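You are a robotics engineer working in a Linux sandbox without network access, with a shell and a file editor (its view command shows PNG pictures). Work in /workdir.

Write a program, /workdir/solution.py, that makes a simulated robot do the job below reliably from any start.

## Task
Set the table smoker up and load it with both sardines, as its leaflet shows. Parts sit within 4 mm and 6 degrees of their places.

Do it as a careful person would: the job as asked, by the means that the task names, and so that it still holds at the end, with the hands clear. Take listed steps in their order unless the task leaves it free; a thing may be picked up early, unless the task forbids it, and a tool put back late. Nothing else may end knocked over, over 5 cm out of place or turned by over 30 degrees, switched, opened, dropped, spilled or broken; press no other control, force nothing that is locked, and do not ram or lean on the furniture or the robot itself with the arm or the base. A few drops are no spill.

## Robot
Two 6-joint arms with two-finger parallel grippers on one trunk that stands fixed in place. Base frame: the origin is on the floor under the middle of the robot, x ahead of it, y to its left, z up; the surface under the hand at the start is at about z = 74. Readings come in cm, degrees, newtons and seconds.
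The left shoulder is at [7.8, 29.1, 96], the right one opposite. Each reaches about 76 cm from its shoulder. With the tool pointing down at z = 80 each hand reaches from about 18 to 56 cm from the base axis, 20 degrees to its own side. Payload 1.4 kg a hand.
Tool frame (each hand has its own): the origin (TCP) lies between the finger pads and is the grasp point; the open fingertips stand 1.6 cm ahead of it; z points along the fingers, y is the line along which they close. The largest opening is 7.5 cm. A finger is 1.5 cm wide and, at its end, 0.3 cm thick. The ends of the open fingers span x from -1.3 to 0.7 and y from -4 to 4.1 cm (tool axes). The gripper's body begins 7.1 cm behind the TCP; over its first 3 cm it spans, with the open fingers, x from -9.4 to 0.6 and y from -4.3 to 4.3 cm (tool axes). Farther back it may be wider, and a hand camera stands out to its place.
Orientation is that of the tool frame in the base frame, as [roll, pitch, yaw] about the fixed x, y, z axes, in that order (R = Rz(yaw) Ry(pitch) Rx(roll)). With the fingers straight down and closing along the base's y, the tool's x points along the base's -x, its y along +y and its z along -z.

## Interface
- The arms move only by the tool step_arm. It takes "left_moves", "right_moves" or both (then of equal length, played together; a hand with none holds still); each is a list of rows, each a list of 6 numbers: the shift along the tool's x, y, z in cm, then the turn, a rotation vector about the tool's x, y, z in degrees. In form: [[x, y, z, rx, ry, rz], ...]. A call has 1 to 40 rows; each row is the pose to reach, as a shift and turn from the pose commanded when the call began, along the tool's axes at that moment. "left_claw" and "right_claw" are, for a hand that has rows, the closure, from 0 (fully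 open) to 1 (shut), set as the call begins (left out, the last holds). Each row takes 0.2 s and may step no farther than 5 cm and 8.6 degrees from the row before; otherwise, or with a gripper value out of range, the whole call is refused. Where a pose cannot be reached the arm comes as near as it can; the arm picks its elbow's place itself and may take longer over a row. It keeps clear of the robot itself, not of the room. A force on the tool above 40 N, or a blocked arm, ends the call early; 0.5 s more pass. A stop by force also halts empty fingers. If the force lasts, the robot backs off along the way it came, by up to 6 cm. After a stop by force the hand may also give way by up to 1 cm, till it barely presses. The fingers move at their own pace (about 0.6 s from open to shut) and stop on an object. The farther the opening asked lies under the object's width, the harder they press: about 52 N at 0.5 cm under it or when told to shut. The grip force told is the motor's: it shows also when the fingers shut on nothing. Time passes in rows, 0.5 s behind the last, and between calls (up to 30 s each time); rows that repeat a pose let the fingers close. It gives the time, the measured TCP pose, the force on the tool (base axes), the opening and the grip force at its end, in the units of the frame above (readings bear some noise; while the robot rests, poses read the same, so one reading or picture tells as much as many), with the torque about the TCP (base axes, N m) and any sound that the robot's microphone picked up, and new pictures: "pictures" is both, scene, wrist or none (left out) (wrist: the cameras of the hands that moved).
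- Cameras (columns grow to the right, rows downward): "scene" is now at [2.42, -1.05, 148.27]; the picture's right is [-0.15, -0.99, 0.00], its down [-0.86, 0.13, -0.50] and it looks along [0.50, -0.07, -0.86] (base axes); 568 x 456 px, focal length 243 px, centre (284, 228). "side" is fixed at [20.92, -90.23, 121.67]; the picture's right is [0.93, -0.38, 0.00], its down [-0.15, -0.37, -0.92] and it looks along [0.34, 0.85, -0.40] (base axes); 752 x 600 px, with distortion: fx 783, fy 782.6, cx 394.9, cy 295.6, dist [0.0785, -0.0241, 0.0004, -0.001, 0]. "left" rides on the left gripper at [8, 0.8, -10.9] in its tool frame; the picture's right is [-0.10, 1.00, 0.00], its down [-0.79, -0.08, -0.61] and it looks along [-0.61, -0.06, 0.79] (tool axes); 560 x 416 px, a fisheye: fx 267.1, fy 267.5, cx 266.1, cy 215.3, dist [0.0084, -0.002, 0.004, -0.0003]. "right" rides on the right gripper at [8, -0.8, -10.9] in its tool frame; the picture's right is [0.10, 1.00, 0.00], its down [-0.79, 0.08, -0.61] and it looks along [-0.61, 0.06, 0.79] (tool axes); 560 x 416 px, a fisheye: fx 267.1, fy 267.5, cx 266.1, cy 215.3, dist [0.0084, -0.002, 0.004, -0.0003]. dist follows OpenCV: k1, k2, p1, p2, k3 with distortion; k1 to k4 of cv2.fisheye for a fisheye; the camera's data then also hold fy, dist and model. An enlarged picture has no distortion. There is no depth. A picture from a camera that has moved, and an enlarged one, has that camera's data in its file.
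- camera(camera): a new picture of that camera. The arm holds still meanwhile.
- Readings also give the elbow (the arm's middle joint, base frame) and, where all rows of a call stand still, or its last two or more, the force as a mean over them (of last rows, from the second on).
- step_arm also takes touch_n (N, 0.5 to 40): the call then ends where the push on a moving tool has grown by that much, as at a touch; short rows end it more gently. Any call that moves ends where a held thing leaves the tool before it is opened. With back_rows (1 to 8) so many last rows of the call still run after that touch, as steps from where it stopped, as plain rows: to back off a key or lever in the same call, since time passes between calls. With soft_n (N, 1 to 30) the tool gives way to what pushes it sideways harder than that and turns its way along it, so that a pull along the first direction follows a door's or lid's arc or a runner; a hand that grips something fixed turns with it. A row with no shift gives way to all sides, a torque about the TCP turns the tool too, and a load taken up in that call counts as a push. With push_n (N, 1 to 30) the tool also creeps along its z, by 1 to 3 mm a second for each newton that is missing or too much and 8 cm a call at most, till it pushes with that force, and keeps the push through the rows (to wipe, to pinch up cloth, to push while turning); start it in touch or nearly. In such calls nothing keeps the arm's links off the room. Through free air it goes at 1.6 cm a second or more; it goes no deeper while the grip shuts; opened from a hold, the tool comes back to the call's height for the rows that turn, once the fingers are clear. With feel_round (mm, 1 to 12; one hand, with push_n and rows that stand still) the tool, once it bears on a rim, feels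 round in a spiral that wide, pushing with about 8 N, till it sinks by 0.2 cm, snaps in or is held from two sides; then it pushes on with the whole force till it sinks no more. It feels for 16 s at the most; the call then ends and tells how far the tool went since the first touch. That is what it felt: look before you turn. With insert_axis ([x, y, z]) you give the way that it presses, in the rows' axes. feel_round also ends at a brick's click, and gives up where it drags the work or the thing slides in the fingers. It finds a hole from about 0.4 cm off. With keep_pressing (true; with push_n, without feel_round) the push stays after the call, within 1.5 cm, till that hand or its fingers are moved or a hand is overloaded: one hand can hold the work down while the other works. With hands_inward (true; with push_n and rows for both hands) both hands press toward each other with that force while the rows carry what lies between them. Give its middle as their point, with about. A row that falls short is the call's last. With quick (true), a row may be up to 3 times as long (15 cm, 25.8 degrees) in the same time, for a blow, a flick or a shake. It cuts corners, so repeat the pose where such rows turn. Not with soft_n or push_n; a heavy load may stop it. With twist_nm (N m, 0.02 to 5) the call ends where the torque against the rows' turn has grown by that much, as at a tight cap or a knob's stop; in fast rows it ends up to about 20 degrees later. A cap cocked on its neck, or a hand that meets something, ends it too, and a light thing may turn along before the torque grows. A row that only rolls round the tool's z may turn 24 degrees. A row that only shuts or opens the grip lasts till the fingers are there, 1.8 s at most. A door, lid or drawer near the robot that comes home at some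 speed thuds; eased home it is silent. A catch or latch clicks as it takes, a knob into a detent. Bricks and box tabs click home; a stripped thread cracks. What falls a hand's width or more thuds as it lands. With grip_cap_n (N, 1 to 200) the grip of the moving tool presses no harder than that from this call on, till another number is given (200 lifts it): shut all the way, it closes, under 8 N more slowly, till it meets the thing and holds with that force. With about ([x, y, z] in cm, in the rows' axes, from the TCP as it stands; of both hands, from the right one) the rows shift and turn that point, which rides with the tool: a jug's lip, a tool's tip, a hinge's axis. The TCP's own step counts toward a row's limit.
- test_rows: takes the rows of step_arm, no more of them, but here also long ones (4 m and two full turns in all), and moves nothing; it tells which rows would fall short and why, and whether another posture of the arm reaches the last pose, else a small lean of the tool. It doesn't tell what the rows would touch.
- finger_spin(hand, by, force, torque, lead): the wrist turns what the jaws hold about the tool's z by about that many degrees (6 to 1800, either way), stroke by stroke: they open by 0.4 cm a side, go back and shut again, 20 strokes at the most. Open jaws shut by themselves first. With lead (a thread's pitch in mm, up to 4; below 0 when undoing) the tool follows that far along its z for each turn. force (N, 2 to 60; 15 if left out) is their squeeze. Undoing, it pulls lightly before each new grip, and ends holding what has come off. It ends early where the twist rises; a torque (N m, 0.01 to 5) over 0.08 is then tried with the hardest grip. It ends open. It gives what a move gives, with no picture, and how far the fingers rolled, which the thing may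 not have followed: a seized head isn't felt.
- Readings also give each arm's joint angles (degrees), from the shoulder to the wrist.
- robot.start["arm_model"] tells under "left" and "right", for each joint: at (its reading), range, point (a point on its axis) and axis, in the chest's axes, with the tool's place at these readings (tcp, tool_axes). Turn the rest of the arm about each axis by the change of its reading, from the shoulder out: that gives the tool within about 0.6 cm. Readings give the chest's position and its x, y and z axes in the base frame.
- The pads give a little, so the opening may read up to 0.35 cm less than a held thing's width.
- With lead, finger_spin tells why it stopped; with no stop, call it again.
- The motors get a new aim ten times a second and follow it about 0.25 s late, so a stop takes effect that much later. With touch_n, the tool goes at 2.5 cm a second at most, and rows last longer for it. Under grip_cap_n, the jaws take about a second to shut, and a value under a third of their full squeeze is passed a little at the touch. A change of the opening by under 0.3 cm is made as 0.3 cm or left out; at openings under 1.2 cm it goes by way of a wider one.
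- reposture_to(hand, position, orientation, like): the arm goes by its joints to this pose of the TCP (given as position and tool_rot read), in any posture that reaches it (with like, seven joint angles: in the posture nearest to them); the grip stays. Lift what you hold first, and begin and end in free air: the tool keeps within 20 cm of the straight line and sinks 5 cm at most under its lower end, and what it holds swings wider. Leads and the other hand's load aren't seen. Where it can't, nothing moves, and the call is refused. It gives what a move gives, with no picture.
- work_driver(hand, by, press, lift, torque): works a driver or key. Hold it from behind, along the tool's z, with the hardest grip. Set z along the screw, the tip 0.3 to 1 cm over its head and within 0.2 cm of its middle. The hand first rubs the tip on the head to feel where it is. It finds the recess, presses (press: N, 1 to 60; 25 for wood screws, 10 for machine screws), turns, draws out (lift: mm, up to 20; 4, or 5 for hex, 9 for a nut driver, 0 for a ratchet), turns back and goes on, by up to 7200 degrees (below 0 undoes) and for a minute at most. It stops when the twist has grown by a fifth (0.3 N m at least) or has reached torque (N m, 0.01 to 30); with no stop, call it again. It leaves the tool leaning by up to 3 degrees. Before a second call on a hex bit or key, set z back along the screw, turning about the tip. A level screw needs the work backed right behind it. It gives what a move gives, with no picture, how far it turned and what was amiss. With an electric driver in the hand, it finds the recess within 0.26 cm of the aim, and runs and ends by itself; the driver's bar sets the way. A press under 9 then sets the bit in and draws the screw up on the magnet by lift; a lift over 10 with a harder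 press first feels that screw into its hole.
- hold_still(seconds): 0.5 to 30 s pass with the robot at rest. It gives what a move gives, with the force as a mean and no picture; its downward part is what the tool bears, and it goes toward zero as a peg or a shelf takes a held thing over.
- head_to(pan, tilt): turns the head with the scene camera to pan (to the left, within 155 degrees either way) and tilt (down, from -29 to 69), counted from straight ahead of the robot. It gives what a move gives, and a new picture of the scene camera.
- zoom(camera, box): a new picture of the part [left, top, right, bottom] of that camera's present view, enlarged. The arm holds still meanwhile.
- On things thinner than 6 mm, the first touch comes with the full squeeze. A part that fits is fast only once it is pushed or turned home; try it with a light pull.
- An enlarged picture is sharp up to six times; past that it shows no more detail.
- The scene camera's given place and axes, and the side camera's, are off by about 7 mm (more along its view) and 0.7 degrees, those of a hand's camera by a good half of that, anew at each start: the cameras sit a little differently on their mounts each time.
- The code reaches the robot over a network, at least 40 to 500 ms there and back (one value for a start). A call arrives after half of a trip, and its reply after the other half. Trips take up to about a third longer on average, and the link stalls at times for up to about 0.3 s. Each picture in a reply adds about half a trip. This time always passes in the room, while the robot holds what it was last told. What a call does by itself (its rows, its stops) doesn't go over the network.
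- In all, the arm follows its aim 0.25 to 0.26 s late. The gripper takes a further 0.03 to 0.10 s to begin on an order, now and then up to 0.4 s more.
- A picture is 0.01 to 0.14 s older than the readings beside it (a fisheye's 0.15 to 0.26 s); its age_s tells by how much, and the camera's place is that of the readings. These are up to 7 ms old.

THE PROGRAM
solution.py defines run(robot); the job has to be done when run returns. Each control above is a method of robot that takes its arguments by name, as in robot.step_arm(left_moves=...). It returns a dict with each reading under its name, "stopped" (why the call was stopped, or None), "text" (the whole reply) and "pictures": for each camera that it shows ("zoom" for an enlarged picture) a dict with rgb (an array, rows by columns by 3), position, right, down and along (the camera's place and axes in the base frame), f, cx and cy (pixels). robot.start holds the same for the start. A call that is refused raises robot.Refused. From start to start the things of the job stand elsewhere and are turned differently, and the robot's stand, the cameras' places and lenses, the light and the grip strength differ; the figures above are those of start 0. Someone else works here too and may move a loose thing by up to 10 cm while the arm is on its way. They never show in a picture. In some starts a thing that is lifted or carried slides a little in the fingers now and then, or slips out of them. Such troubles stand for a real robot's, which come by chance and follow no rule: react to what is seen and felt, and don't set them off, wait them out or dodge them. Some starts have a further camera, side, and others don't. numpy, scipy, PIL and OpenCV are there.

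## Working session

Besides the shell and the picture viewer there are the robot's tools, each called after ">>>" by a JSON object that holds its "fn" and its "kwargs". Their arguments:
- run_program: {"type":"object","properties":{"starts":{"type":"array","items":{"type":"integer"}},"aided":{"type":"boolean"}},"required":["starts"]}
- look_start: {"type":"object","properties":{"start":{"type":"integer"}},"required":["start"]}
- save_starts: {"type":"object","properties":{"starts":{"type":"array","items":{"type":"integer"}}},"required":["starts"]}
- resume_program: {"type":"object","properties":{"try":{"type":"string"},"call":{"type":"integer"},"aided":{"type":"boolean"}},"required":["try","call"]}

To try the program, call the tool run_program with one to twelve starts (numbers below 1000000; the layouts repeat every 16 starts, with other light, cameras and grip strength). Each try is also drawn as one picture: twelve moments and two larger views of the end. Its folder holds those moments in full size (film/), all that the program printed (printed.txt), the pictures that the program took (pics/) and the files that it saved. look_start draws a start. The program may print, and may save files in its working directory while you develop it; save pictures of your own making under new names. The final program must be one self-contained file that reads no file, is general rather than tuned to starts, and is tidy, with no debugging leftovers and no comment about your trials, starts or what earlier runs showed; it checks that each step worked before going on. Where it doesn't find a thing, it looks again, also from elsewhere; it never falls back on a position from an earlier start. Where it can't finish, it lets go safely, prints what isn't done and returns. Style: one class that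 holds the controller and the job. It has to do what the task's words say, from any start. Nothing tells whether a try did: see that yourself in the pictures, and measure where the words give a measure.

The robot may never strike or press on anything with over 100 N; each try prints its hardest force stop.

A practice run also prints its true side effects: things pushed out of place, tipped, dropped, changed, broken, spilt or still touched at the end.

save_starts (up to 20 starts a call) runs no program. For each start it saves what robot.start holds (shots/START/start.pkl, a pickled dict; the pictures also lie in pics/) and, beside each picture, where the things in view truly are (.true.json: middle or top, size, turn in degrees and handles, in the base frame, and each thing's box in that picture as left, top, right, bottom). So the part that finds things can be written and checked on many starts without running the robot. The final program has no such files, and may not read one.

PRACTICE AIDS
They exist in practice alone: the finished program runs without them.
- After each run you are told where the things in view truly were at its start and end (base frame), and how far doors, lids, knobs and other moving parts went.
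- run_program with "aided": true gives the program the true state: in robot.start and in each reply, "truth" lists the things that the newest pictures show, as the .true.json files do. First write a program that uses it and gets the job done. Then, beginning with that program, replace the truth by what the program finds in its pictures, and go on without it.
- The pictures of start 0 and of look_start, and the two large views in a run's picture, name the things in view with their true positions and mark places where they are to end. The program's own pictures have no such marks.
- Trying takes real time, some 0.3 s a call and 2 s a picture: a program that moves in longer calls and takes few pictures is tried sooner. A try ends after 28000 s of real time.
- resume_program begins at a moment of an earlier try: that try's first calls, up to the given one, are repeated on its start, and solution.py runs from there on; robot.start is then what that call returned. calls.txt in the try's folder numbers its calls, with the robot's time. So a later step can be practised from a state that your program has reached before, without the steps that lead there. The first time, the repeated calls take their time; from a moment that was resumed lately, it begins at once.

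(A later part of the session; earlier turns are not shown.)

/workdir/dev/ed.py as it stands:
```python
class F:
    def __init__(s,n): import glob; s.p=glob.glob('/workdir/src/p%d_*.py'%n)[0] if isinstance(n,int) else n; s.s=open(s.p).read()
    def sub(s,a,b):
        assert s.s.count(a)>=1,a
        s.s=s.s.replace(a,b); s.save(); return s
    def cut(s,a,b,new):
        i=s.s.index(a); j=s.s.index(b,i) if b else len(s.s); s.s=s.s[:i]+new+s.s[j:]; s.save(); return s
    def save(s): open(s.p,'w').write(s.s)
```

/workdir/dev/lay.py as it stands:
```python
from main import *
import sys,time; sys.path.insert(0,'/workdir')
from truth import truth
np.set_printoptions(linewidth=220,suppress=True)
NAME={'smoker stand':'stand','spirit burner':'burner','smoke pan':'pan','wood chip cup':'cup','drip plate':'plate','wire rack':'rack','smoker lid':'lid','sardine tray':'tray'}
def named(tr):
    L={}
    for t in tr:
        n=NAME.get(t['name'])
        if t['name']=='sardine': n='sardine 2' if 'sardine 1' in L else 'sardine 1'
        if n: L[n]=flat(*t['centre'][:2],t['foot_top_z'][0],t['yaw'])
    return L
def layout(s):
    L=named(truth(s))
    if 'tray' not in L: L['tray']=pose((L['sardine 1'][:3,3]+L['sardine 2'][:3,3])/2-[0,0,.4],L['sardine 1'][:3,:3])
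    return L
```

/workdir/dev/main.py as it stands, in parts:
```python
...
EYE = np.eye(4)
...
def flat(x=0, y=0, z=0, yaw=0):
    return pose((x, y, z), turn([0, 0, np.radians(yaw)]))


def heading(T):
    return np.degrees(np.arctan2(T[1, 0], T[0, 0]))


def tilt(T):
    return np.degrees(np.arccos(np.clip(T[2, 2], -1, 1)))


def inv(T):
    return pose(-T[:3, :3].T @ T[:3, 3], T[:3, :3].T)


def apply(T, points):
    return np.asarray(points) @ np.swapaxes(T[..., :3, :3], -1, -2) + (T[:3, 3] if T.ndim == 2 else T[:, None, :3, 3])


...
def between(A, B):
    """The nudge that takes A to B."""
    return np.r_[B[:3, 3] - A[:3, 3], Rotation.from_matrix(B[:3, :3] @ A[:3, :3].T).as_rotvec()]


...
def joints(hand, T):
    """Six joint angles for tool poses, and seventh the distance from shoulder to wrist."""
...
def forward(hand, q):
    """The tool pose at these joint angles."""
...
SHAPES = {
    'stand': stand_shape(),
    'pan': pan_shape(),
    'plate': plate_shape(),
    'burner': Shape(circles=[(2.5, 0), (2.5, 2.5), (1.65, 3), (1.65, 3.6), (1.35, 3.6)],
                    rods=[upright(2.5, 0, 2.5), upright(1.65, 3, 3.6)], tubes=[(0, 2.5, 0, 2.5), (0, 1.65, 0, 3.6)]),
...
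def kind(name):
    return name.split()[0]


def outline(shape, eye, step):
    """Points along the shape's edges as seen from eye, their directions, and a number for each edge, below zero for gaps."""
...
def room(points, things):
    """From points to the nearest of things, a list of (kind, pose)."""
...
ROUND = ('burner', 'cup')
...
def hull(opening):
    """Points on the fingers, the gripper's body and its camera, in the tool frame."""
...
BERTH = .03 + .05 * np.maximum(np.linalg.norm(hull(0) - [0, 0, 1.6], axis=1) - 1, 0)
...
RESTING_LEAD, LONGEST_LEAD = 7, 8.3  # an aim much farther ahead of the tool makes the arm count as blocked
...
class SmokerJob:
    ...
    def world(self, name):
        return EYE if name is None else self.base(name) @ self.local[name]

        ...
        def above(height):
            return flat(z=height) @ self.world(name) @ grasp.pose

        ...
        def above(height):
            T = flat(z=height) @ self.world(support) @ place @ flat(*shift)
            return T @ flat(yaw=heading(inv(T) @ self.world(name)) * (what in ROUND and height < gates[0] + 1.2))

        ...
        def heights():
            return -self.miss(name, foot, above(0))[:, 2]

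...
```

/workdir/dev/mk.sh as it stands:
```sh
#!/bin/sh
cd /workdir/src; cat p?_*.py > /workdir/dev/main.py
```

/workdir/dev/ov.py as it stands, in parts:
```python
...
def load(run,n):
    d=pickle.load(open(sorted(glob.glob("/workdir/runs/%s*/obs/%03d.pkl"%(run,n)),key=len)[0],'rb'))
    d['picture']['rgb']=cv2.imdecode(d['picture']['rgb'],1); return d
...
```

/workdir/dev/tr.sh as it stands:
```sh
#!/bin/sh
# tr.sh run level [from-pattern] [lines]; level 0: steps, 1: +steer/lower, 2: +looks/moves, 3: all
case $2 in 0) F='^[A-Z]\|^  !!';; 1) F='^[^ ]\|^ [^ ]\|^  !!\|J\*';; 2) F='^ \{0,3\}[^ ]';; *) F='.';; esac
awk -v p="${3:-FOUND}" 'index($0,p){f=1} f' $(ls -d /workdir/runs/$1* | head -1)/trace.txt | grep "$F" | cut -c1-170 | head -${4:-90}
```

```bash
cd /workdir/dev; sh tr.sh 018_start18 1 "#114 r" 24 | cut -c1-140; cat ov.py | head -30; python ov.py 018_start24 a.png c2 k1 2 67 68
```

```text
 steer cup 4 [.28 -.41] side 0.50 z[-.31 .58]
 lower cup 0.0 5 [.26 -.40] side 0.50 z[1.00 1.92] F [-3 4 6]
 relax right
 steer cup 9 [-.01 -.32] side 0.33 z[-.42 .47]
 lower cup 0.0 5 [-.40 -.21] side 0.49 z[.87 1.72] F [-4 2 5]
TROUBLE the pan is not where it was
PUT cup [28.0 -12.0 74.0] 0
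 lower cup -0.1 2 [.08 .10] side 0.14 z[.06 .08] F [-1 -2 6]
PICK cup right lean 15 [0.0 0.0 1.4] side -75 t=566
 steer right 1 [.07 .05] side 0.09 z[-.09 -.08]
 lower right 0.1 3 [.05 .04] side 0.08 z[.03 .04] F [-1 0 3]
SEAT cup far [43.2 -6.1 80.7] strain 0.0
 steer cup 1 [.06 -.02] side 0.06 z[-.26 -.21]
 lower cup 6.4 3 [-.04 -.02] side 0.05 z[-.20 -.08] F [-2 -2 0]
 lower cup 1.3 12 [.28 .19] side 0.35 z[-.29 .19] F [-7 -4 -0]
 steer cup 1 [.01 .11] side 0.12 z[-.44 -.01]
 lower cup 0.0 5 [.04 .03] side 0.07 z[-.33 .16] F [-4 -1 2]
PICK cup left lean 25 [0.0 0.0 1.4] side 175 t=672
 steer left 1 [-.02 -.04] side 0.07 z[.02 .04]
 lower left 0.1 4 [-.05 .06] side 0.10 z[-.36 -.32] F [-4 3 0]
SEAT cup NEAR [43.2 -6.1 80.7] strain 0.0
 steer cup 2 [-.03 .00] side 0.03 z[-.17 -.00]
 lower cup 0.0 4 [.05 -.04] side 0.07 z[-.07 .12] F [-1 2 1]
SEATED cup [.06 .01 .08 .00] true [0.0 -0.1 -0.0 -0.0 0.0] err[.01 .15 -.01 .00]
"""ov.py run out n1 n2 ... : overlays of fitted poses on logged pictures"""
import sys,glob,pickle
from main import *
def load(run,n):
    d=pickle.load(open(sorted(glob.glob("/workdir/runs/%s*/obs/%03d.pkl"%(run,n)),key=len)[0],'rb'))
    d['picture']['rgb']=cv2.imdecode(d['picture']['rgb'],1); return d
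COL=[(255,0,0),(0,255,0),(0,255,255),(255,255,0),(255,0,255),(255,128,0)]
def draw(d,k=1.,raw=False):
    p=d['picture']; im=cv2.resize(p['rgb'],None,fx=k,fy=k,interpolation=cv2.INTER_CUBIC)
    A=d['after']
    if not raw:
      for i,n in enumerate(x for x in A if x in PARTS):
        bl=[(SHAPES[kind(o)],A[o],-.02) for o in A if o in PARTS and o!=n]+[(gripper_shape(d['opening'][h]),A[h],.1) for h in HANDS]
        pts=seen_edges(p,[(SHAPES[kind(n)],EYE)],A[n],bl,260)[0]
        for u,v in project(p,apply(A[n],pts)): cv2.circle(im,(int((u+.5)*k*4-2),int((v+.5)*k*4-2)),3,COL[i%6],-1,cv2.LINE_AA,2)
    return im
if __name__=='__main__':
    run,out=sys.argv[1:3]; ims=[]; k=1.; cols=2
    for a in sys.argv[3:]:
        if a[0]=='k': k=float(a[1:]); continue
        if a[0]=='c': cols=int(a[1:]); continue
        im=draw(load(run,int(a.strip('r'))),k,'r' in a); c=np.zeros((int(456*k),int(568*k),3),np.uint8); c[:im.shape[0],:im.shape[1]]=im[:c.shape[0],:c.shape[1]]
        cv2.putText(c,a,(4,16),0,.5,(255,255,0),1); ims.append(c)
    while len(ims)%cols: ims.append(0*ims[0])
    cv2.imwrite('/workdir/v/'+out,np.vstack([np.hstack(ims[i:i+cols]) for i in range(0,len(ims),cols)])[...,::-1])
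```

```bash
cd /workdir/dev; python ov.py 018_start24 a.png c2 k1 67 69r; python ov.py 018_start18 b.png c2 k1 78 82 94 108
```

```text
(no output)
```

View /workdir/v/a.png

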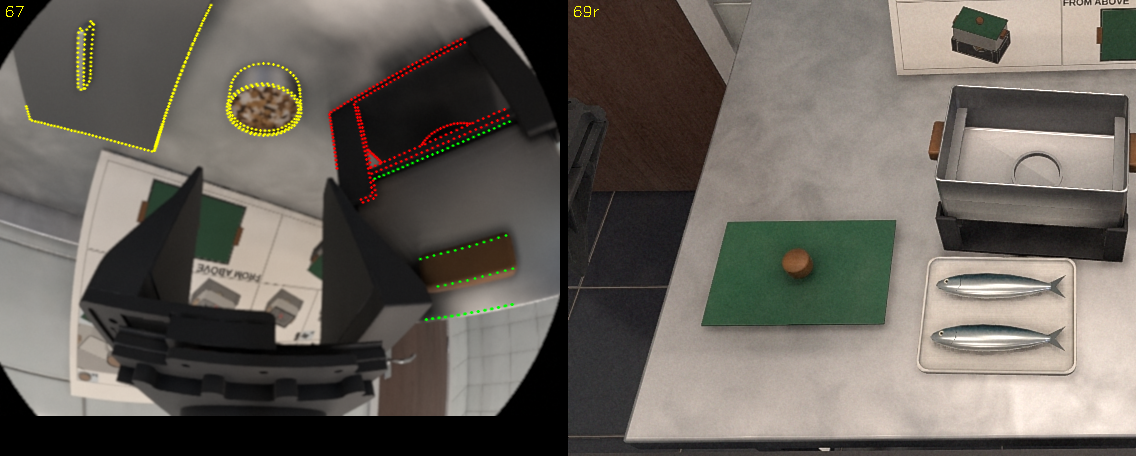

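View /workdir/v/b.png

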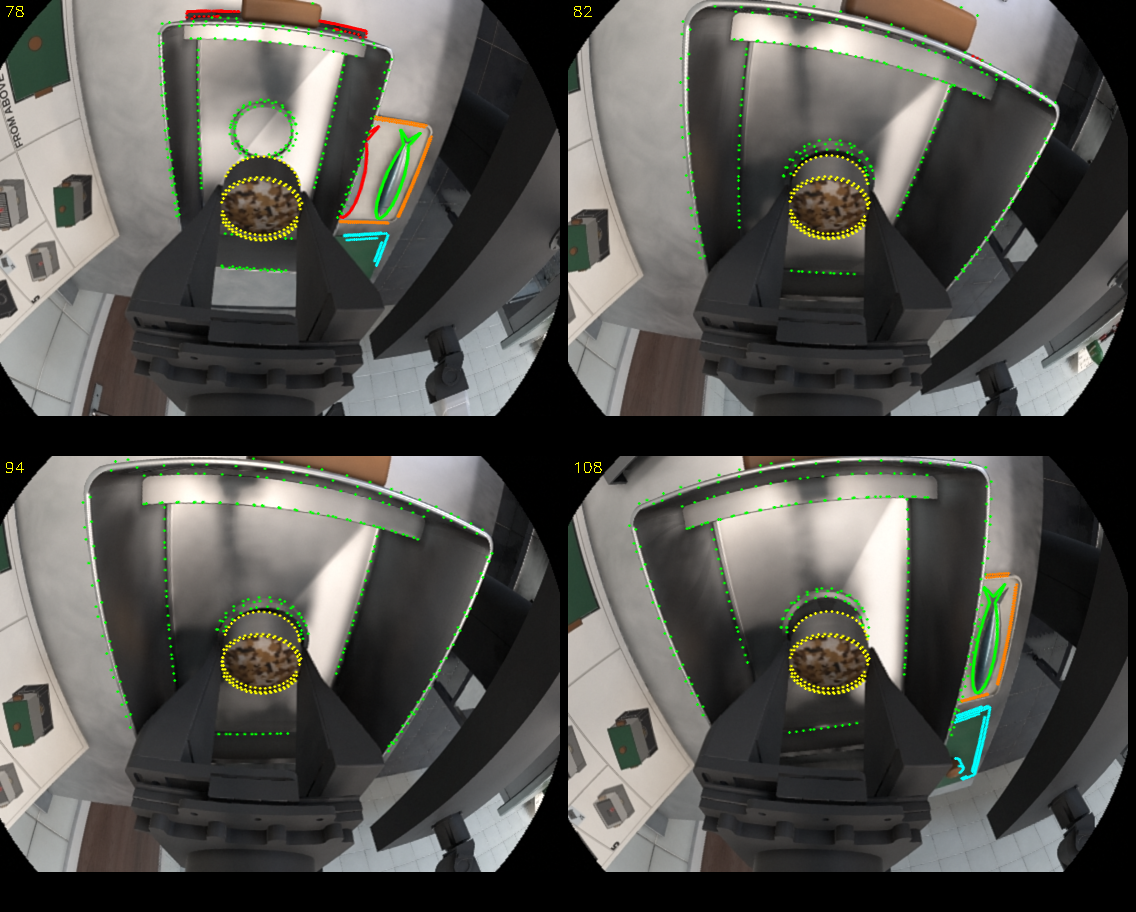

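```bash
cd /workdir/dev; export OMP_NUM_THREADS=1; sh tr.sh 018_start18 3 "#81 s" 26 | cut -c1-150; python - <<'E'
from ov import *
np.set_printoptions(precision=2,suppress=True,linewidth=200)
for n in (78,82,94,108):
    d=load('018_start18',n); st=pickle.loads(d['state']); print(n,joints('right',st['given']['right']), 'hand in pan',(inv(d['after']['pan'])@d['after']['right'])[:3].ravel())
d=load('018_start24',67); A=d['after']; T=inv(A['right'])@A['pan']
P=apply(T,outline(SHAPES['pan'],np.array([0,0,50.]),.5)[0]); P=P[np.abs(P[:,1])<6.3]; print(P[np.argsort(np.abs(P[:,1]))][:25:2])
print(room(apply(inv(A['pan'])@A['right'],hull(6.4)),[('pan',EYE)]).min())
E
```

```text
   #81 s pan*83 sta*89 [-.00 -.00 -.00][0.0 0.0 -0.0] err[.10 .08 .29]0.0
     drive r 3 dq [0.0 0.8 0.0 -0.4 0.2 0.0] qerr [0.0 -0.2 0.1 -0.2 -0.0 -0.1] err [.04 .05 .07] F [-1 -2 2]
      -> [-.05 -.05] side 0.07 z[-.02 .16] 
     drive r 3 dq [0.0 0.9 0.0 0.0 0.0 -0.7] qerr [0.1 0.1 -0.2 0.1 0.3 -0.1] err [-.05 .13 .01] F [-4 -2 -0]
      -> [.07 -.10] side 0.16 z[-.09 .15] 
     drive r 3 dq [0.0 0.8 0.0 -0.3 -0.4 0.0] qerr [0.0 -0.1 0.2 0.0 -0.1 -0.1] err [-.05 -.09 -.03] F [-4 -3 -0]
      -> [.06 .10] side 0.12 z[-.17 .12] 
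     drive r 3 dq [0.0 0.8 0.0 -0.5 0.1 0.0] qerr [-0.0 -0.2 0.1 0.1 0.0 -0.0] err [-.04 -.03 .10] F [-3 -2 1]
      -> [.05 .03] side 0.06 z[-.06 .25] 
     drive r 3 dq [0.0 0.9 0.0 -0.5 0.0 0.0] qerr [0.0 -0.3 0.2 -0.5 0.1 0.1] err [.13 .15 .17] F [-2 -1 1]
      -> [-.14 -.17] side 0.23 z[.02 .31] 
     drive r 3 dq [0.0 0.3 0.0 0.3 -0.2 0.0] qerr [-0.0 -0.0 -0.0 -0.2 0.0 -0.1] err [.09 .04 .03] F [-1 -1 1]
      -> [-.10 -.05] side 0.12 z[-.13 .19] 
     drive r 3 dq [0.0 0.8 0.0 0.0 0.1 -0.6] qerr [-0.0 -0.3 -0.0 0.1 0.4 -0.4] err [-.01 .11 .20] F [0 -1 2]
      -> [.03 -.12] side 0.15 z[.05 .39] 
     drive r 3 dq [0.0 1.1 0.0 -0.4 -0.3 0.0] qerr [0.0 0.4 0.2 -0.1 0.1 0.0] err [-.12 -.02 -.34] F [-4 -4 0]
      -> [.14 .03] side 0.16 z[-.55 -.13] 
     drive r 3 dq [0.0 -0.5 0.0 0.0 -0.1 -0.2] qerr [-0.0 0.2 -0.2 -0.1 -0.0 -0.1] err [.11 .02 -.07] F [6 4 -2]
      -> [-.11 -.02] side 0.13 z[-.25 .13] 
     drive r 3 dq [0.0 0.8 0.0 0.0 0.2 -0.8] qerr [0.0 -0.1 0.2 -0.1 -0.1 0.1] err [-.06 -.02 -.00] F [-3 -2 1]
      -> [.08 .03] side 0.11 z[-.19 .24] 
     drive r 3 dq [0.0 0.4 0.0 -0.4 0.0 -0.2] qerr [0.0 0.3 -0.2 0.4 0.0 0.2] err [-.15 -.05 -.16] F [-6 -4 0]
      -> [.18 .05] side 0.20 z[-.39 .08] 
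 lower cup 1.3 11 [.18 .05] side 0.20 z[-.49 -.02] F [-6 -4 0]
     drive r 3 dq [0.0 -0.6 0.0 0.0 -0.2 -0.1] qerr [-0.0 0.3 -0.1 -0.1 -0.0 -0.0] err [.01 -.02 -.23] F [-2 -2 -3]
      -> [-.00 .03] side 0.03 z[-.43 .01] 
78 [ 34.73  42.94  60.75  72.33   7.66 -52.51  47.34] hand in pan [-0.99 -0.01  0.11 -0.19 -0.01  1.    0.   -0.02 -0.11  0.   -0.99 10.93]
82 [ 34.95  51.83  61.28  69.15   8.18 -58.72  47.24] hand in pan [-0.99 -0.11  0.04  0.01 -0.11  0.99  0.11 -0.29 -0.05  0.11 -0.99  3.53]
94 [ 35.18  54.22  58.67  69.93   7.24 -53.34  47.7 ] hand in pan [-1.   -0.02  0.02  0.16 -0.02  0.99  0.11 -0.34 -0.02  0.11 -0.99  3.04]
108 [ 35.54  56.46  52.17  74.71   5.05 -41.15  48.75] hand in pan [-0.98  0.19 -0.02  0.35  0.19  0.98  0.11 -0.18  0.04  0.11 -0.99  4.31]
[[-0.53  5.27  2.34]
 [-1.03  5.28  1.43]
 [-1.54  5.3   0.52]
 [-2.05  5.31 -0.39]
 [-2.55  5.33 -1.3 ]
 [-3.06  5.35 -2.21]
 [-3.56  5.36 -3.11]
 [-4.07  5.38 -4.02]
 [-2.21  5.64 -1.06]
 [-0.79  5.69  2.79]
 [ 0.38  5.83  2.14]
 [-3.74  5.93 -4.49]
 [-3.42  5.95 -4.67]]
0.2847706114622594
```

```bash
cd /workdir/dev; sh tr.sh 018_start26 0 "FOUND" 60 | cut -c1-130; sh tr.sh 018_start26 2 "SEAT pan far" 32 | cut -c1-130
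```

```text
FOUND sta[59 -6]90 pan[59 19]103 lid[41 18]76 pla[57 -34]137 bur[45 -17]0 tra[38 -3]85 sar[36 -3]-95 sar[41 -3]-95 rac[38 -31]92 c
PICK burner right lean 30 [0.0 0.0 1.8] side 120 t=4
SEAT burner far [59.2 -6.1 74.6] strain 0.2
SEATED burner [.11 .01 .03 .00] true [-0.0 0.1 0.0 -0.0 0.0] err[-.05 -.01 -.01 .00]
PICK stand right lean 35 [0.0 0.0 0.9] side 180 t=92
ARRANGED [59.3 -6.1] 90 -> [53.4 -16.7] 163
PICK pan left lean 20 [0.0 5.7 6.6] side 103 t=176
TROUBLE the pan is not where it was
PICK pan left lean 50 [0.0 5.7 6.6] side 103 t=204
PUT pan [54.0 4.0 74.0] 80
PICK pan right lean 30 [0.0 5.7 6.6] side -100 t=279
SEAT pan far [53.3 -16.7 80.2] strain 0.1
PICK pan right lean 20 [0.0 -5.7 6.6] side 163 t=451
SEAT pan NEAR [53.3 -16.6 80.2] strain 0.0
SEATED pan [.16 .03 .10 .08] true [-0.1 -0.0 -0.0 0.0 0.0] err[.03 -.09 .03 -.08]
PICK cup right lean 30 [0.0 0.0 1.4] side -180 t=552
SEAT cup far [53.5 -16.5 80.6] strain 0.0
SEATED cup [.05 .03 .08 .00] true [0.2 0.1 -0.0 0.0 0.0] err[-.20 .00 .03 .00]
PICK plate right lean 25 [0.0 0.0 3.0] side 137 t=676
SEAT plate far [53.5 -16.6 80.6] strain 0.0
SEATED plate [.13 .01 .14 .06] true [0.3 0.1 0.0 1.0 0.0] err[-.19 .01 .01 -1.06]
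PICK rack right lean 25 [0.0 0.0 2.0] side 92 t=789
SEAT rack far [53.5 -16.6 84.3] strain 0.0
SEATED rack [.19 .00 .28 .09] true [0.1 -0.2 -0.0 0.0 0.0] err[.08 .05 .05 .09]
PICK sardine 1 right lean 20 [-1.2 0.0 0.8] side -95 t=876
SEAT sardine 1 far [52.6 -19.3 84.7] strain 0.0
UNSEATED sardine 1 [.14 .01 .09 7.94] true [-0.1 -2.8 -0.0 -8.0 0.0] err[.07 .07 .05 .06]
PICK sardine 1 right lean 20 [-1.2 0.0 0.8] side 154 t=967
SEAT sardine 1 NEAR [52.6 -19.3 84.6] strain 0.0
SEATED sardine 1 [.11 .02 .01 .25] true [0.1 -2.6 -0.0 0.0 0.0] err[-.02 -.18 .05 .25]
PICK sardine 2 right lean 30 [-1.2 0.0 0.8] side -94 t=1024
SEAT sardine 2 far [54.4 -13.9 84.7] strain 0.0
SEATED sardine 2 [.14 .02 .11 1.17] true [-0.1 2.8 -0.0 -2.0 0.0] err[-.06 .04 .09 .83]
PICK lid right lean 35 [0.0 0.0 2.7] side -119 t=1129
SEAT lid far [53.5 -16.6 87.3] strain 0.0
SEATED lid [.20 .00 .26 .05] true [0.1 -0.1 0.1 0.0 0.0] err[.09 .02 -.05 -.05]
TROUBLE The smoker is set up and loaded.
END
SEAT pan far [53.3 -16.7 80.2] strain 0.1
  move r 41 dq [-13.8 -9.8 0.3 10.9 -33.9 78.3] qerr [-0.2 -0.1 0.4 0.4 0.1 0.1] err [-.24 -.23 -.18] F [-11 -4 -6]
   #69 r pan*75 [-.01 -.00 .02][-0.1 -0.1 0.1] 
   #70 s sta*77 pan*73 [.33 .10 .26][0.5 -1.3 0.4] err[-.49 .02 -.63]1.1
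  move r 4 dq [1.0 2.2 -1.6 -0.1 -1.4 0.8] qerr [0.1 -0.6 1.3 -0.4 -0.1 0.0] err [-.28 -.01 -.12] F [-10 -6 -7]
   #71 r pan*77 [-.00 -.00 .01][-0.0 -0.1 0.0] 
   #72 s pla 46 sta*79 pan*74 [.18 -.03 .01][0.0 0.2 0.2] err[-.47 -.04 -.60]0.8
   #73 r pan*76 [-.00 -.01 .01][-0.0 -0.0 0.0] 
   #74 s pla 38 sta*73 pan*74 [.05 .05 -.02][-0.1 0.0 0.1] err[-.45 -.01 -.55]0.8
   #75 r pan*77 [-.00 -.00 .00][-0.0 -0.0 0.0] 
   #76 s pla 39 sta*79 pan*76 [.04 .05 .02][-0.1 0.0 0.0] err[-.45 .06 -.58]0.8
 steer pan 6 [.01 -.01] side 0.05 z[.18 .25]
 lower pan 0.2 7 [-.23 .18] side 0.33 z[-.08 .37] F [-4 -3 -3]
   #77 r pan*74 [-.00 -.00 .01][-0.0 -0.0 0.0] 
   #78 s pla 34 sta*77 pan*71 [.00 -.10 .00][0.1 0.0 -0.0] err[-.51 .03 -.61]0.8
 lower pan 0.0 6 [-.30 .06] side 0.33 z[-.12 .37] F [-2 -2 -1]
  move r 8 dq [-0.0 0.6 -6.3 5.8 0.0 -0.0] qerr [-0.1 0.2 0.7 0.5 0.2 -0.1] err [-.42 -.26 -.52] F [-11 -5 -6]
   #79 r pan*75 [-.00 .00 -.00][-0.0 -0.0 0.0] 
   #80 s pla 27 sta*71 pan*74 [-.06 .03 .01][-0.1 -0.1 -0.0] err[-.49 .02 -.64]0.9
   #81 r pan*76 [.00 -.00 -.00][0.0 -0.0 0.0] 
   #82 s pla 30 sta*80 pan*75 [-.05 -.01 .01][0.0 -0.1 -0.0] err[-.52 -.01 -.61]1.0
 steer pan 7 [-.08 -.04] side 0.10 z[-.29 .49]
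 lower pan 0.2 6 [-.12 .10] side 0.18 z[-.22 .51] F [5 3 5]
   #83 r pan*75 [.01 -.08 -.10][1.3 0.1 0.1] 
   #84 s pla 31 sta*76 pan*75 [-.07 .02 -.02][-0.5 -0.2 -0.0] err[-.53 .05 -.69]0.9
  move r 9 dq [0.0 0.9 -7.3 6.5 -0.0 0.0] qerr [-0.0 -0.5 1.9 -1.5 0.0 -0.2] err [-.01 -.05 -.44] F [-10 -5 -8]
   #85 r pan*76 [.00 -.01 -.04][0.4 0.0 0.0] 
   #86 s pla 31 sta*78 pan*71 [-.01 .03 -.01][-0.0 0.0 0.0] err[-.56 -.03 -.64]1.0
   #87 r pan*75 [.00 -.01 -.04][0.2 0.0 0.0] 
   #88 s pla 27 sta*81 pan*74 [.11 -.02 .00][-0.1 1.1 -0.0] err[-.55 -.04 -.64]1.1
 relax right
   #89 r pan*75 [.00 .00 -.02][0.1 0.0 -0.0] 
```

```bash
cd /workdir/dev; sh tr.sh 018_start26 1 "#89 r" 16 | cut -c1-130; grep -n "^   #1[01].* s " ../runs/018_start26/trace.txt | cut -c1-120 | head -14; python ov.py 018_start26 a.png c2 k1.3 76 76r
```

```text
 steer pan 14 [-.04 -.04] side 0.19 z[-.64 .85]
 lower pan 0.2 9 [-.01 .06] side 0.12 z[.09 .57] F [8 4 -1]
 lower pan 0.0 1 [-.10 -.05] side 0.15 z[-.21 .17] F [-4 -2 0]
PICK pan right lean 20 [0.0 -5.7 6.6] side 163 t=451
   #100 r panJ*88 [.26 -.31 -.25][-0.2 -0.2 0.9] 
 steer right 2 [.07 -.02] side 0.07 z[-.08 -.07]
 lower right 0.1 5 [-.16 -.05] side 0.20 z[-.00 .07] F [-0 -1 2]
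SEAT pan NEAR [53.3 -16.6 80.2] strain 0.0
 steer pan 7 [.03 .03] side 0.06 z[-.34 .65]
 lower pan 0.2 6 [.23 -.18] side 0.30 z[-.49 .21] F [4 0 6]
   #112 s sta*76 panJ*75 handJ* [.14 -.18 .56][1.2 0.7 -0.1] err[-.15 -.07 -.21]-0.4
 lower pan 0.0 0 [-.37 .02] side 0.43 z[-.34 -.08] F [4 0 6]
 steer pan 2 [-.01 -.08] side 0.11 z[.07 .34]
 lower pan 0.2 7 [.06 -.00] side 0.07 z[-.19 .48] F [-1 -0 3]
 lower pan 0.0 2 [-.01 -.09] side 0.13 z[.23 .62] F [-2 0 2]
SEATED pan [.16 .03 .10 .08] true [-0.1 -0.0 -0.0 0.0 0.0] err[.03 -.09 .03 -.08]
10:   #10 s cup*70 [-.01 .04 -.01][-0.0 -0.0 0.0] 
380:   #106 s sta*77 pan*74 [.01 -.02 -.01][0.1 0.0 0.0] err[.13 -.08 .19]0.1
383:   #108 s sta*74 pan*73 [.02 -.03 -.01][0.1 -0.0 0.0] err[.09 -.08 .18]1.2
399:   #110 s sta*81 pan*71 [.01 -.06 .00][-0.2 0.1 0.1] err[.22 -.06 .15]0.9
415:   #112 s sta*76 panJ*75 handJ* [.14 -.18 .56][1.2 0.7 -0.1] err[-.15 -.07 -.21]-0.4
419:   #114 s sta*75 pan*71 [-.01 -.00 .01][0.1 0.1 -0.0] err[.15 -.08 .25]0.8
425:   #116 s sta*79 pan*73 [.00 -.01 -.01][0.1 0.0 0.0] err[.19 -.07 .21]0.1
443:   #118 s sta*79 pan*68 [-.00 -.04 -.02][-0.1 -0.0 0.1] err[.17 -.03 .23]-0.2
```

View /workdir/v/a.png

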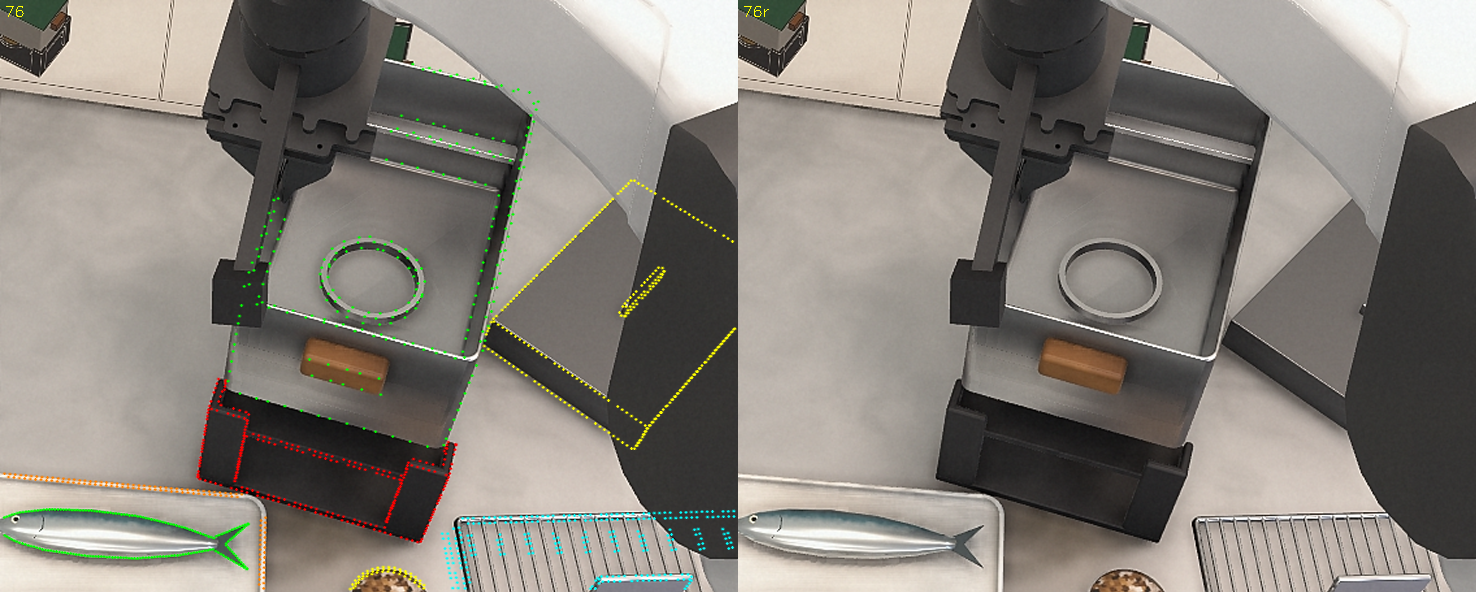

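```bash
cd /workdir/dev; python - <<'E'
from ed import F
F(5).sub("""        places = [apply(forward(hand, q + step), riding) for step in np.vstack([np.zeros(6), .01 * np.eye(6)])]
        slope = np.stack([((place - places[0]) * weights).ravel() / .01 for place in places[1:]], 1)
        slope, wanted = np.vstack([slope, .04 * np.eye(6)]), np.r_[(shifts * weights).ravel(), np.zeros(6)]
""","""        now, *stepped = (forward(hand, q + step) for step in np.vstack([np.zeros(6), .01 * np.eye(6)]))
        effects = [np.r_[((apply(T, riding) - apply(now, riding)) * weights).ravel(), TURN_WEIGHT * between(now, T)[3:]] for T in stepped]
        slope = np.vstack([np.transpose(effects) / .01, .04 * np.eye(6)])
        wanted = np.r_[(shifts * weights).ravel(), TURN_WEIGHT * between(self.world(frame), goal)[3:], np.zeros(6)]
""")
F(5).sub("RESTING_LEAD, LONGEST_LEAD =","TURN_WEIGHT = 4  # the miss in cm that counts as much as a radian\nRESTING_LEAD, LONGEST_LEAD =")
F(5).sub("""            T = flat(z=height) @ self.world(support) @ place @ flat(*shift)
            return T @ flat(yaw=heading(inv(T) @ self.world(name)) * (what in ROUND and height < gates[0] + 1.2))
""","""            return flat(z=height) @ self.world(support) @ place @ flat(*shift)
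""")
F(5).sub("if np.ptp(heights) < (.25 if kind(name) in ROUND else .55) and abs(heights.mean()) < slack:",
 "if (tilt(self.local[name]) < 4.5 if kind(name) in ROUND else np.ptp(heights) < .55) and abs(heights.mean()) < slack:")
F(4).sub("('burner', (1.5, 1.5, 0)), ('cup', (1.5, 1.5, 0))","('burner', (0, 0, 0)), ('cup', (0, 0, 0))")
F(4).sub("2 + int((front - back) / 2))","2 + int((front - back) / 1.4))")
F(5).sub("opening = wide if room(apply(above(0), hull(wide)), things).min() > .2 else grasp.opening","opening = wide if (room(apply(above(0), hull(wide)), things) > BERTH + .15).all() else grasp.opening")
E
sh mk.sh; export OMP_NUM_THREADS=1; cat st2.py; (timeout 560 python st2.py 0 1 2 3 4 5 6 7 > /tmp/a.txt 2>&1 & timeout 560 python st2.py 8 9 10 11 12 13 14 15 > /tmp/b.txt 2>&1; wait); cat /tmp/a.txt /tmp/b.txt | cut -c1-250
```

```text
from lay import *
def lean(g): return -round(np.degrees(np.arcsin(g.pose[2,0])))
def dry(L,tag):
    t=time.time(); ground=known_table(L); done=[]; flips=[0,180]; txt='%s (%.0f %.0f %.0f)'%(tag,*L['stand'][:2,3],heading(L['stand'])); worst=0
    for n in STEPS:
        route=[]
        if n=='pan' or n=='burner' and transfer(n,L,seat_pose(n,L),rise(n)).cost>2:
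            c,route=best_slide(L,done,ground,flips); txt+=' <%.1f>'%c
            r=clearing(L,done,ground,flips,c) if c>CRAMPED else None
            if r:
                L[r[0]]=r[1].goal; c,route=best_slide(L,done,ground,flips); txt+=' ASIDE %s>%.0f %.0f %.0f <%.1f>'%(r[0],*r[1].goal[:2,3],heading(r[1].goal),c)
        while route:
            h,g,part=stroke(L,done,route,())
            if not part: txt+=' STUCK'; break
            L=with_stand_at(part[-1],L,done); route=route[len(part):]
            txt+=' [%s %s%d n%d>%.0f %.0f %.0f]'%('',h[0],lean(g),len(part),*L['stand'][:2,3],heading(L['stand']))
        flip=0
        if kind(n)=='sardine':
            flip=outlook(L,done,L['stand'][None],flips)[1][0]; flips=[flip]
        goal=seat_pose(n,L,flip); p=transfer(n,L,goal,rise(n))
        if p.cost>DETOUR+1:
            q=stopover(n,L,goal,ground,())
            if q.cost+1.5<p.cost:
                L[n]=q.goal; txt+=' {%s%d>%.0f %.0f %.0f}'%(q.hand[0],lean(q.grasp),*q.goal[:2,3],heading(q.goal)); p=transfer(n,L,goal,rise(n))
        txt+=' %s:%s%d/%.1f'%(n[:2],p.hand[0],lean(p.grasp),p.cost); L[n]=p.goal; done.append(n); worst=max(worst,p.cost)
    print(txt,'%.0fs'%(time.time()-t),flush=True)
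if __name__=='__main__':
    for s in map(int,sys.argv[1:]): dry(layout(s),str(s))
0 (54 -4 105) bu:r25/0.3 <7.0> [ r30 n4>53 3 120] pa:l25/0.3 cu:l30/0.9 pl:r40/1.7 ra:r40/1.6 sa:l30/0.9 sa:l25/0.3 li:l30/0.5 8s
1 (52 5 -83) bu:l20/0.1 <3.9> [ l20 n4>45 -0 -98] pa:l10/0.0 cu:l20/0.2 pl:r25/0.9 ra:r25/0.3 sa:r30/0.5 sa:r20/0.1 li:l25/0.3 8s
2 (50 -5 116) bu:r15/0.1 <2.6> [ r15 n4>43 -5 86] pa:l15/0.1 cu:r15/0.1 pl:r15/0.0 ra:r15/0.0 sa:r20/0.1 sa:r10/0.0 li:r30/0.5 8s
3 (47 5 -94) bu:r25/0.3 <2.7> pa:l10/0.0 cu:r35/1.0 pl:r40/1.1 ra:l30/0.5 sa:l30/0.9 sa:l15/0.0 li:l20/0.1 2s
4 (55 3 179) bu:l30/0.6 <5.2> [ r35 n6>48 -6 -106] pa:l30/0.6 cu:r20/0.2 pl:r25/0.9 ra:r20/0.2 sa:r30/0.5 sa:r15/0.2 li:l35/0.7 8s
5 (52 5 -82) bu:l20/0.1 <4.9> [ l20 n6>45 -5 -142] pa:l0/0.2 cu:r15/0.2 pl:r15/0.1 ra:r0/1.1 sa:r20/0.1 sa:r15/0.8 li:l35/1.0 8s
6 (54 6 -98) bu:l20/0.2 <4.8> [ l30 n7>49 -6 -98] pa:l30/0.5 cu:r20/0.2 pl:r25/0.5 ra:r25/0.3 sa:r30/0.9 sa:r20/0.1 li:l35/0.8 8s
7 (58 -8 -89) bu:r30/0.4 <6.6> [ r30 n6>55 -18 -119] pa:r50/2.2 cu:r20/0.7 pl:r30/0.5 ra:r25/0.4 sa:r30/1.0 sa:r20/0.2 li:r30/0.4 8s
8 (51 4 -94) bu:l20/0.1 <4.6> [ l20 n2>47 4 -94] pa:l10/0.0 cu:r35/0.9 pl:r40/1.0 ra:r35/0.9 sa:l30/1.2 sa:l15/0.1 li:l20/0.2 8s
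9 (58 1 97) bu:l35/0.7 <12.3> [ l40 n4>55 -6 37] {l20>58 16 -160} pa:r50/2.7 cu:r30/0.7 pl:r30/0.7 ra:r30/0.6 sa:r30/1.0 {l15>36 -12 -80} sa:r30/0.6 li:l45/1.4 12s
10 (60 -7 -91) bu:r35/0.7 <7.8> [ r35 n6>54 -17 -16] {l30>56 4 -100} pa:r35/0.9 cu:r25/0.4 pl:r25/0.4 ra:r25/0.3 sa:r25/0.3 sa:r30/0.5 li:r35/0.8 11s
11 (62 -0 -87) bu:r45/1.5 <52.5> ASIDE plate>56 -28 -0 <12.5> [ l45 n5>59 -9 -147] [ r30 n1>57 -11 -162] {l-5>60 12 -100} pa:r50/3.1 cu:r30/0.7 pl:r35/0.7 ra:r30/0.6 sa:r30/0.9 {l15>36 -10 -80} sa:r30/0.9 li:r40/1.1 48s
12 (55 -6 -99) bu:r25/0.3 <6.3> [ r25 n3>50 -11 -99] pa:l45/1.4 cu:r20/0.1 pl:r30/1.3 ra:r20/0.3 sa:r30/0.7 sa:r15/0.1 li:r40/1.0 8s
13 (52 5 -98) bu:r30/0.5 <5.7> [ l25 n5>48 -4 -113] pa:l30/0.7 cu:r25/0.3 pl:r30/1.2 ra:r25/0.3 sa:r30/0.5 sa:r20/0.4 li:l35/0.7 8s
14 (52 -6 -84) bu:r20/0.1 <5.0> [ r20 n1>50 -6 -99] pa:l35/0.8 cu:r25/0.3 pl:r30/0.6 ra:r30/0.6 sa:r30/1.6 sa:r25/0.3 li:r30/0.4 7s
15 (54 1 -180) bu:l30/0.4 <3.5> [ r30 n6>45 -6 -105] pa:l20/0.2 cu:r20/0.2 pl:r20/0.2 ra:r15/0.1 sa:r25/0.3 sa:r15/0.0 li:l30/0.5 7s
```

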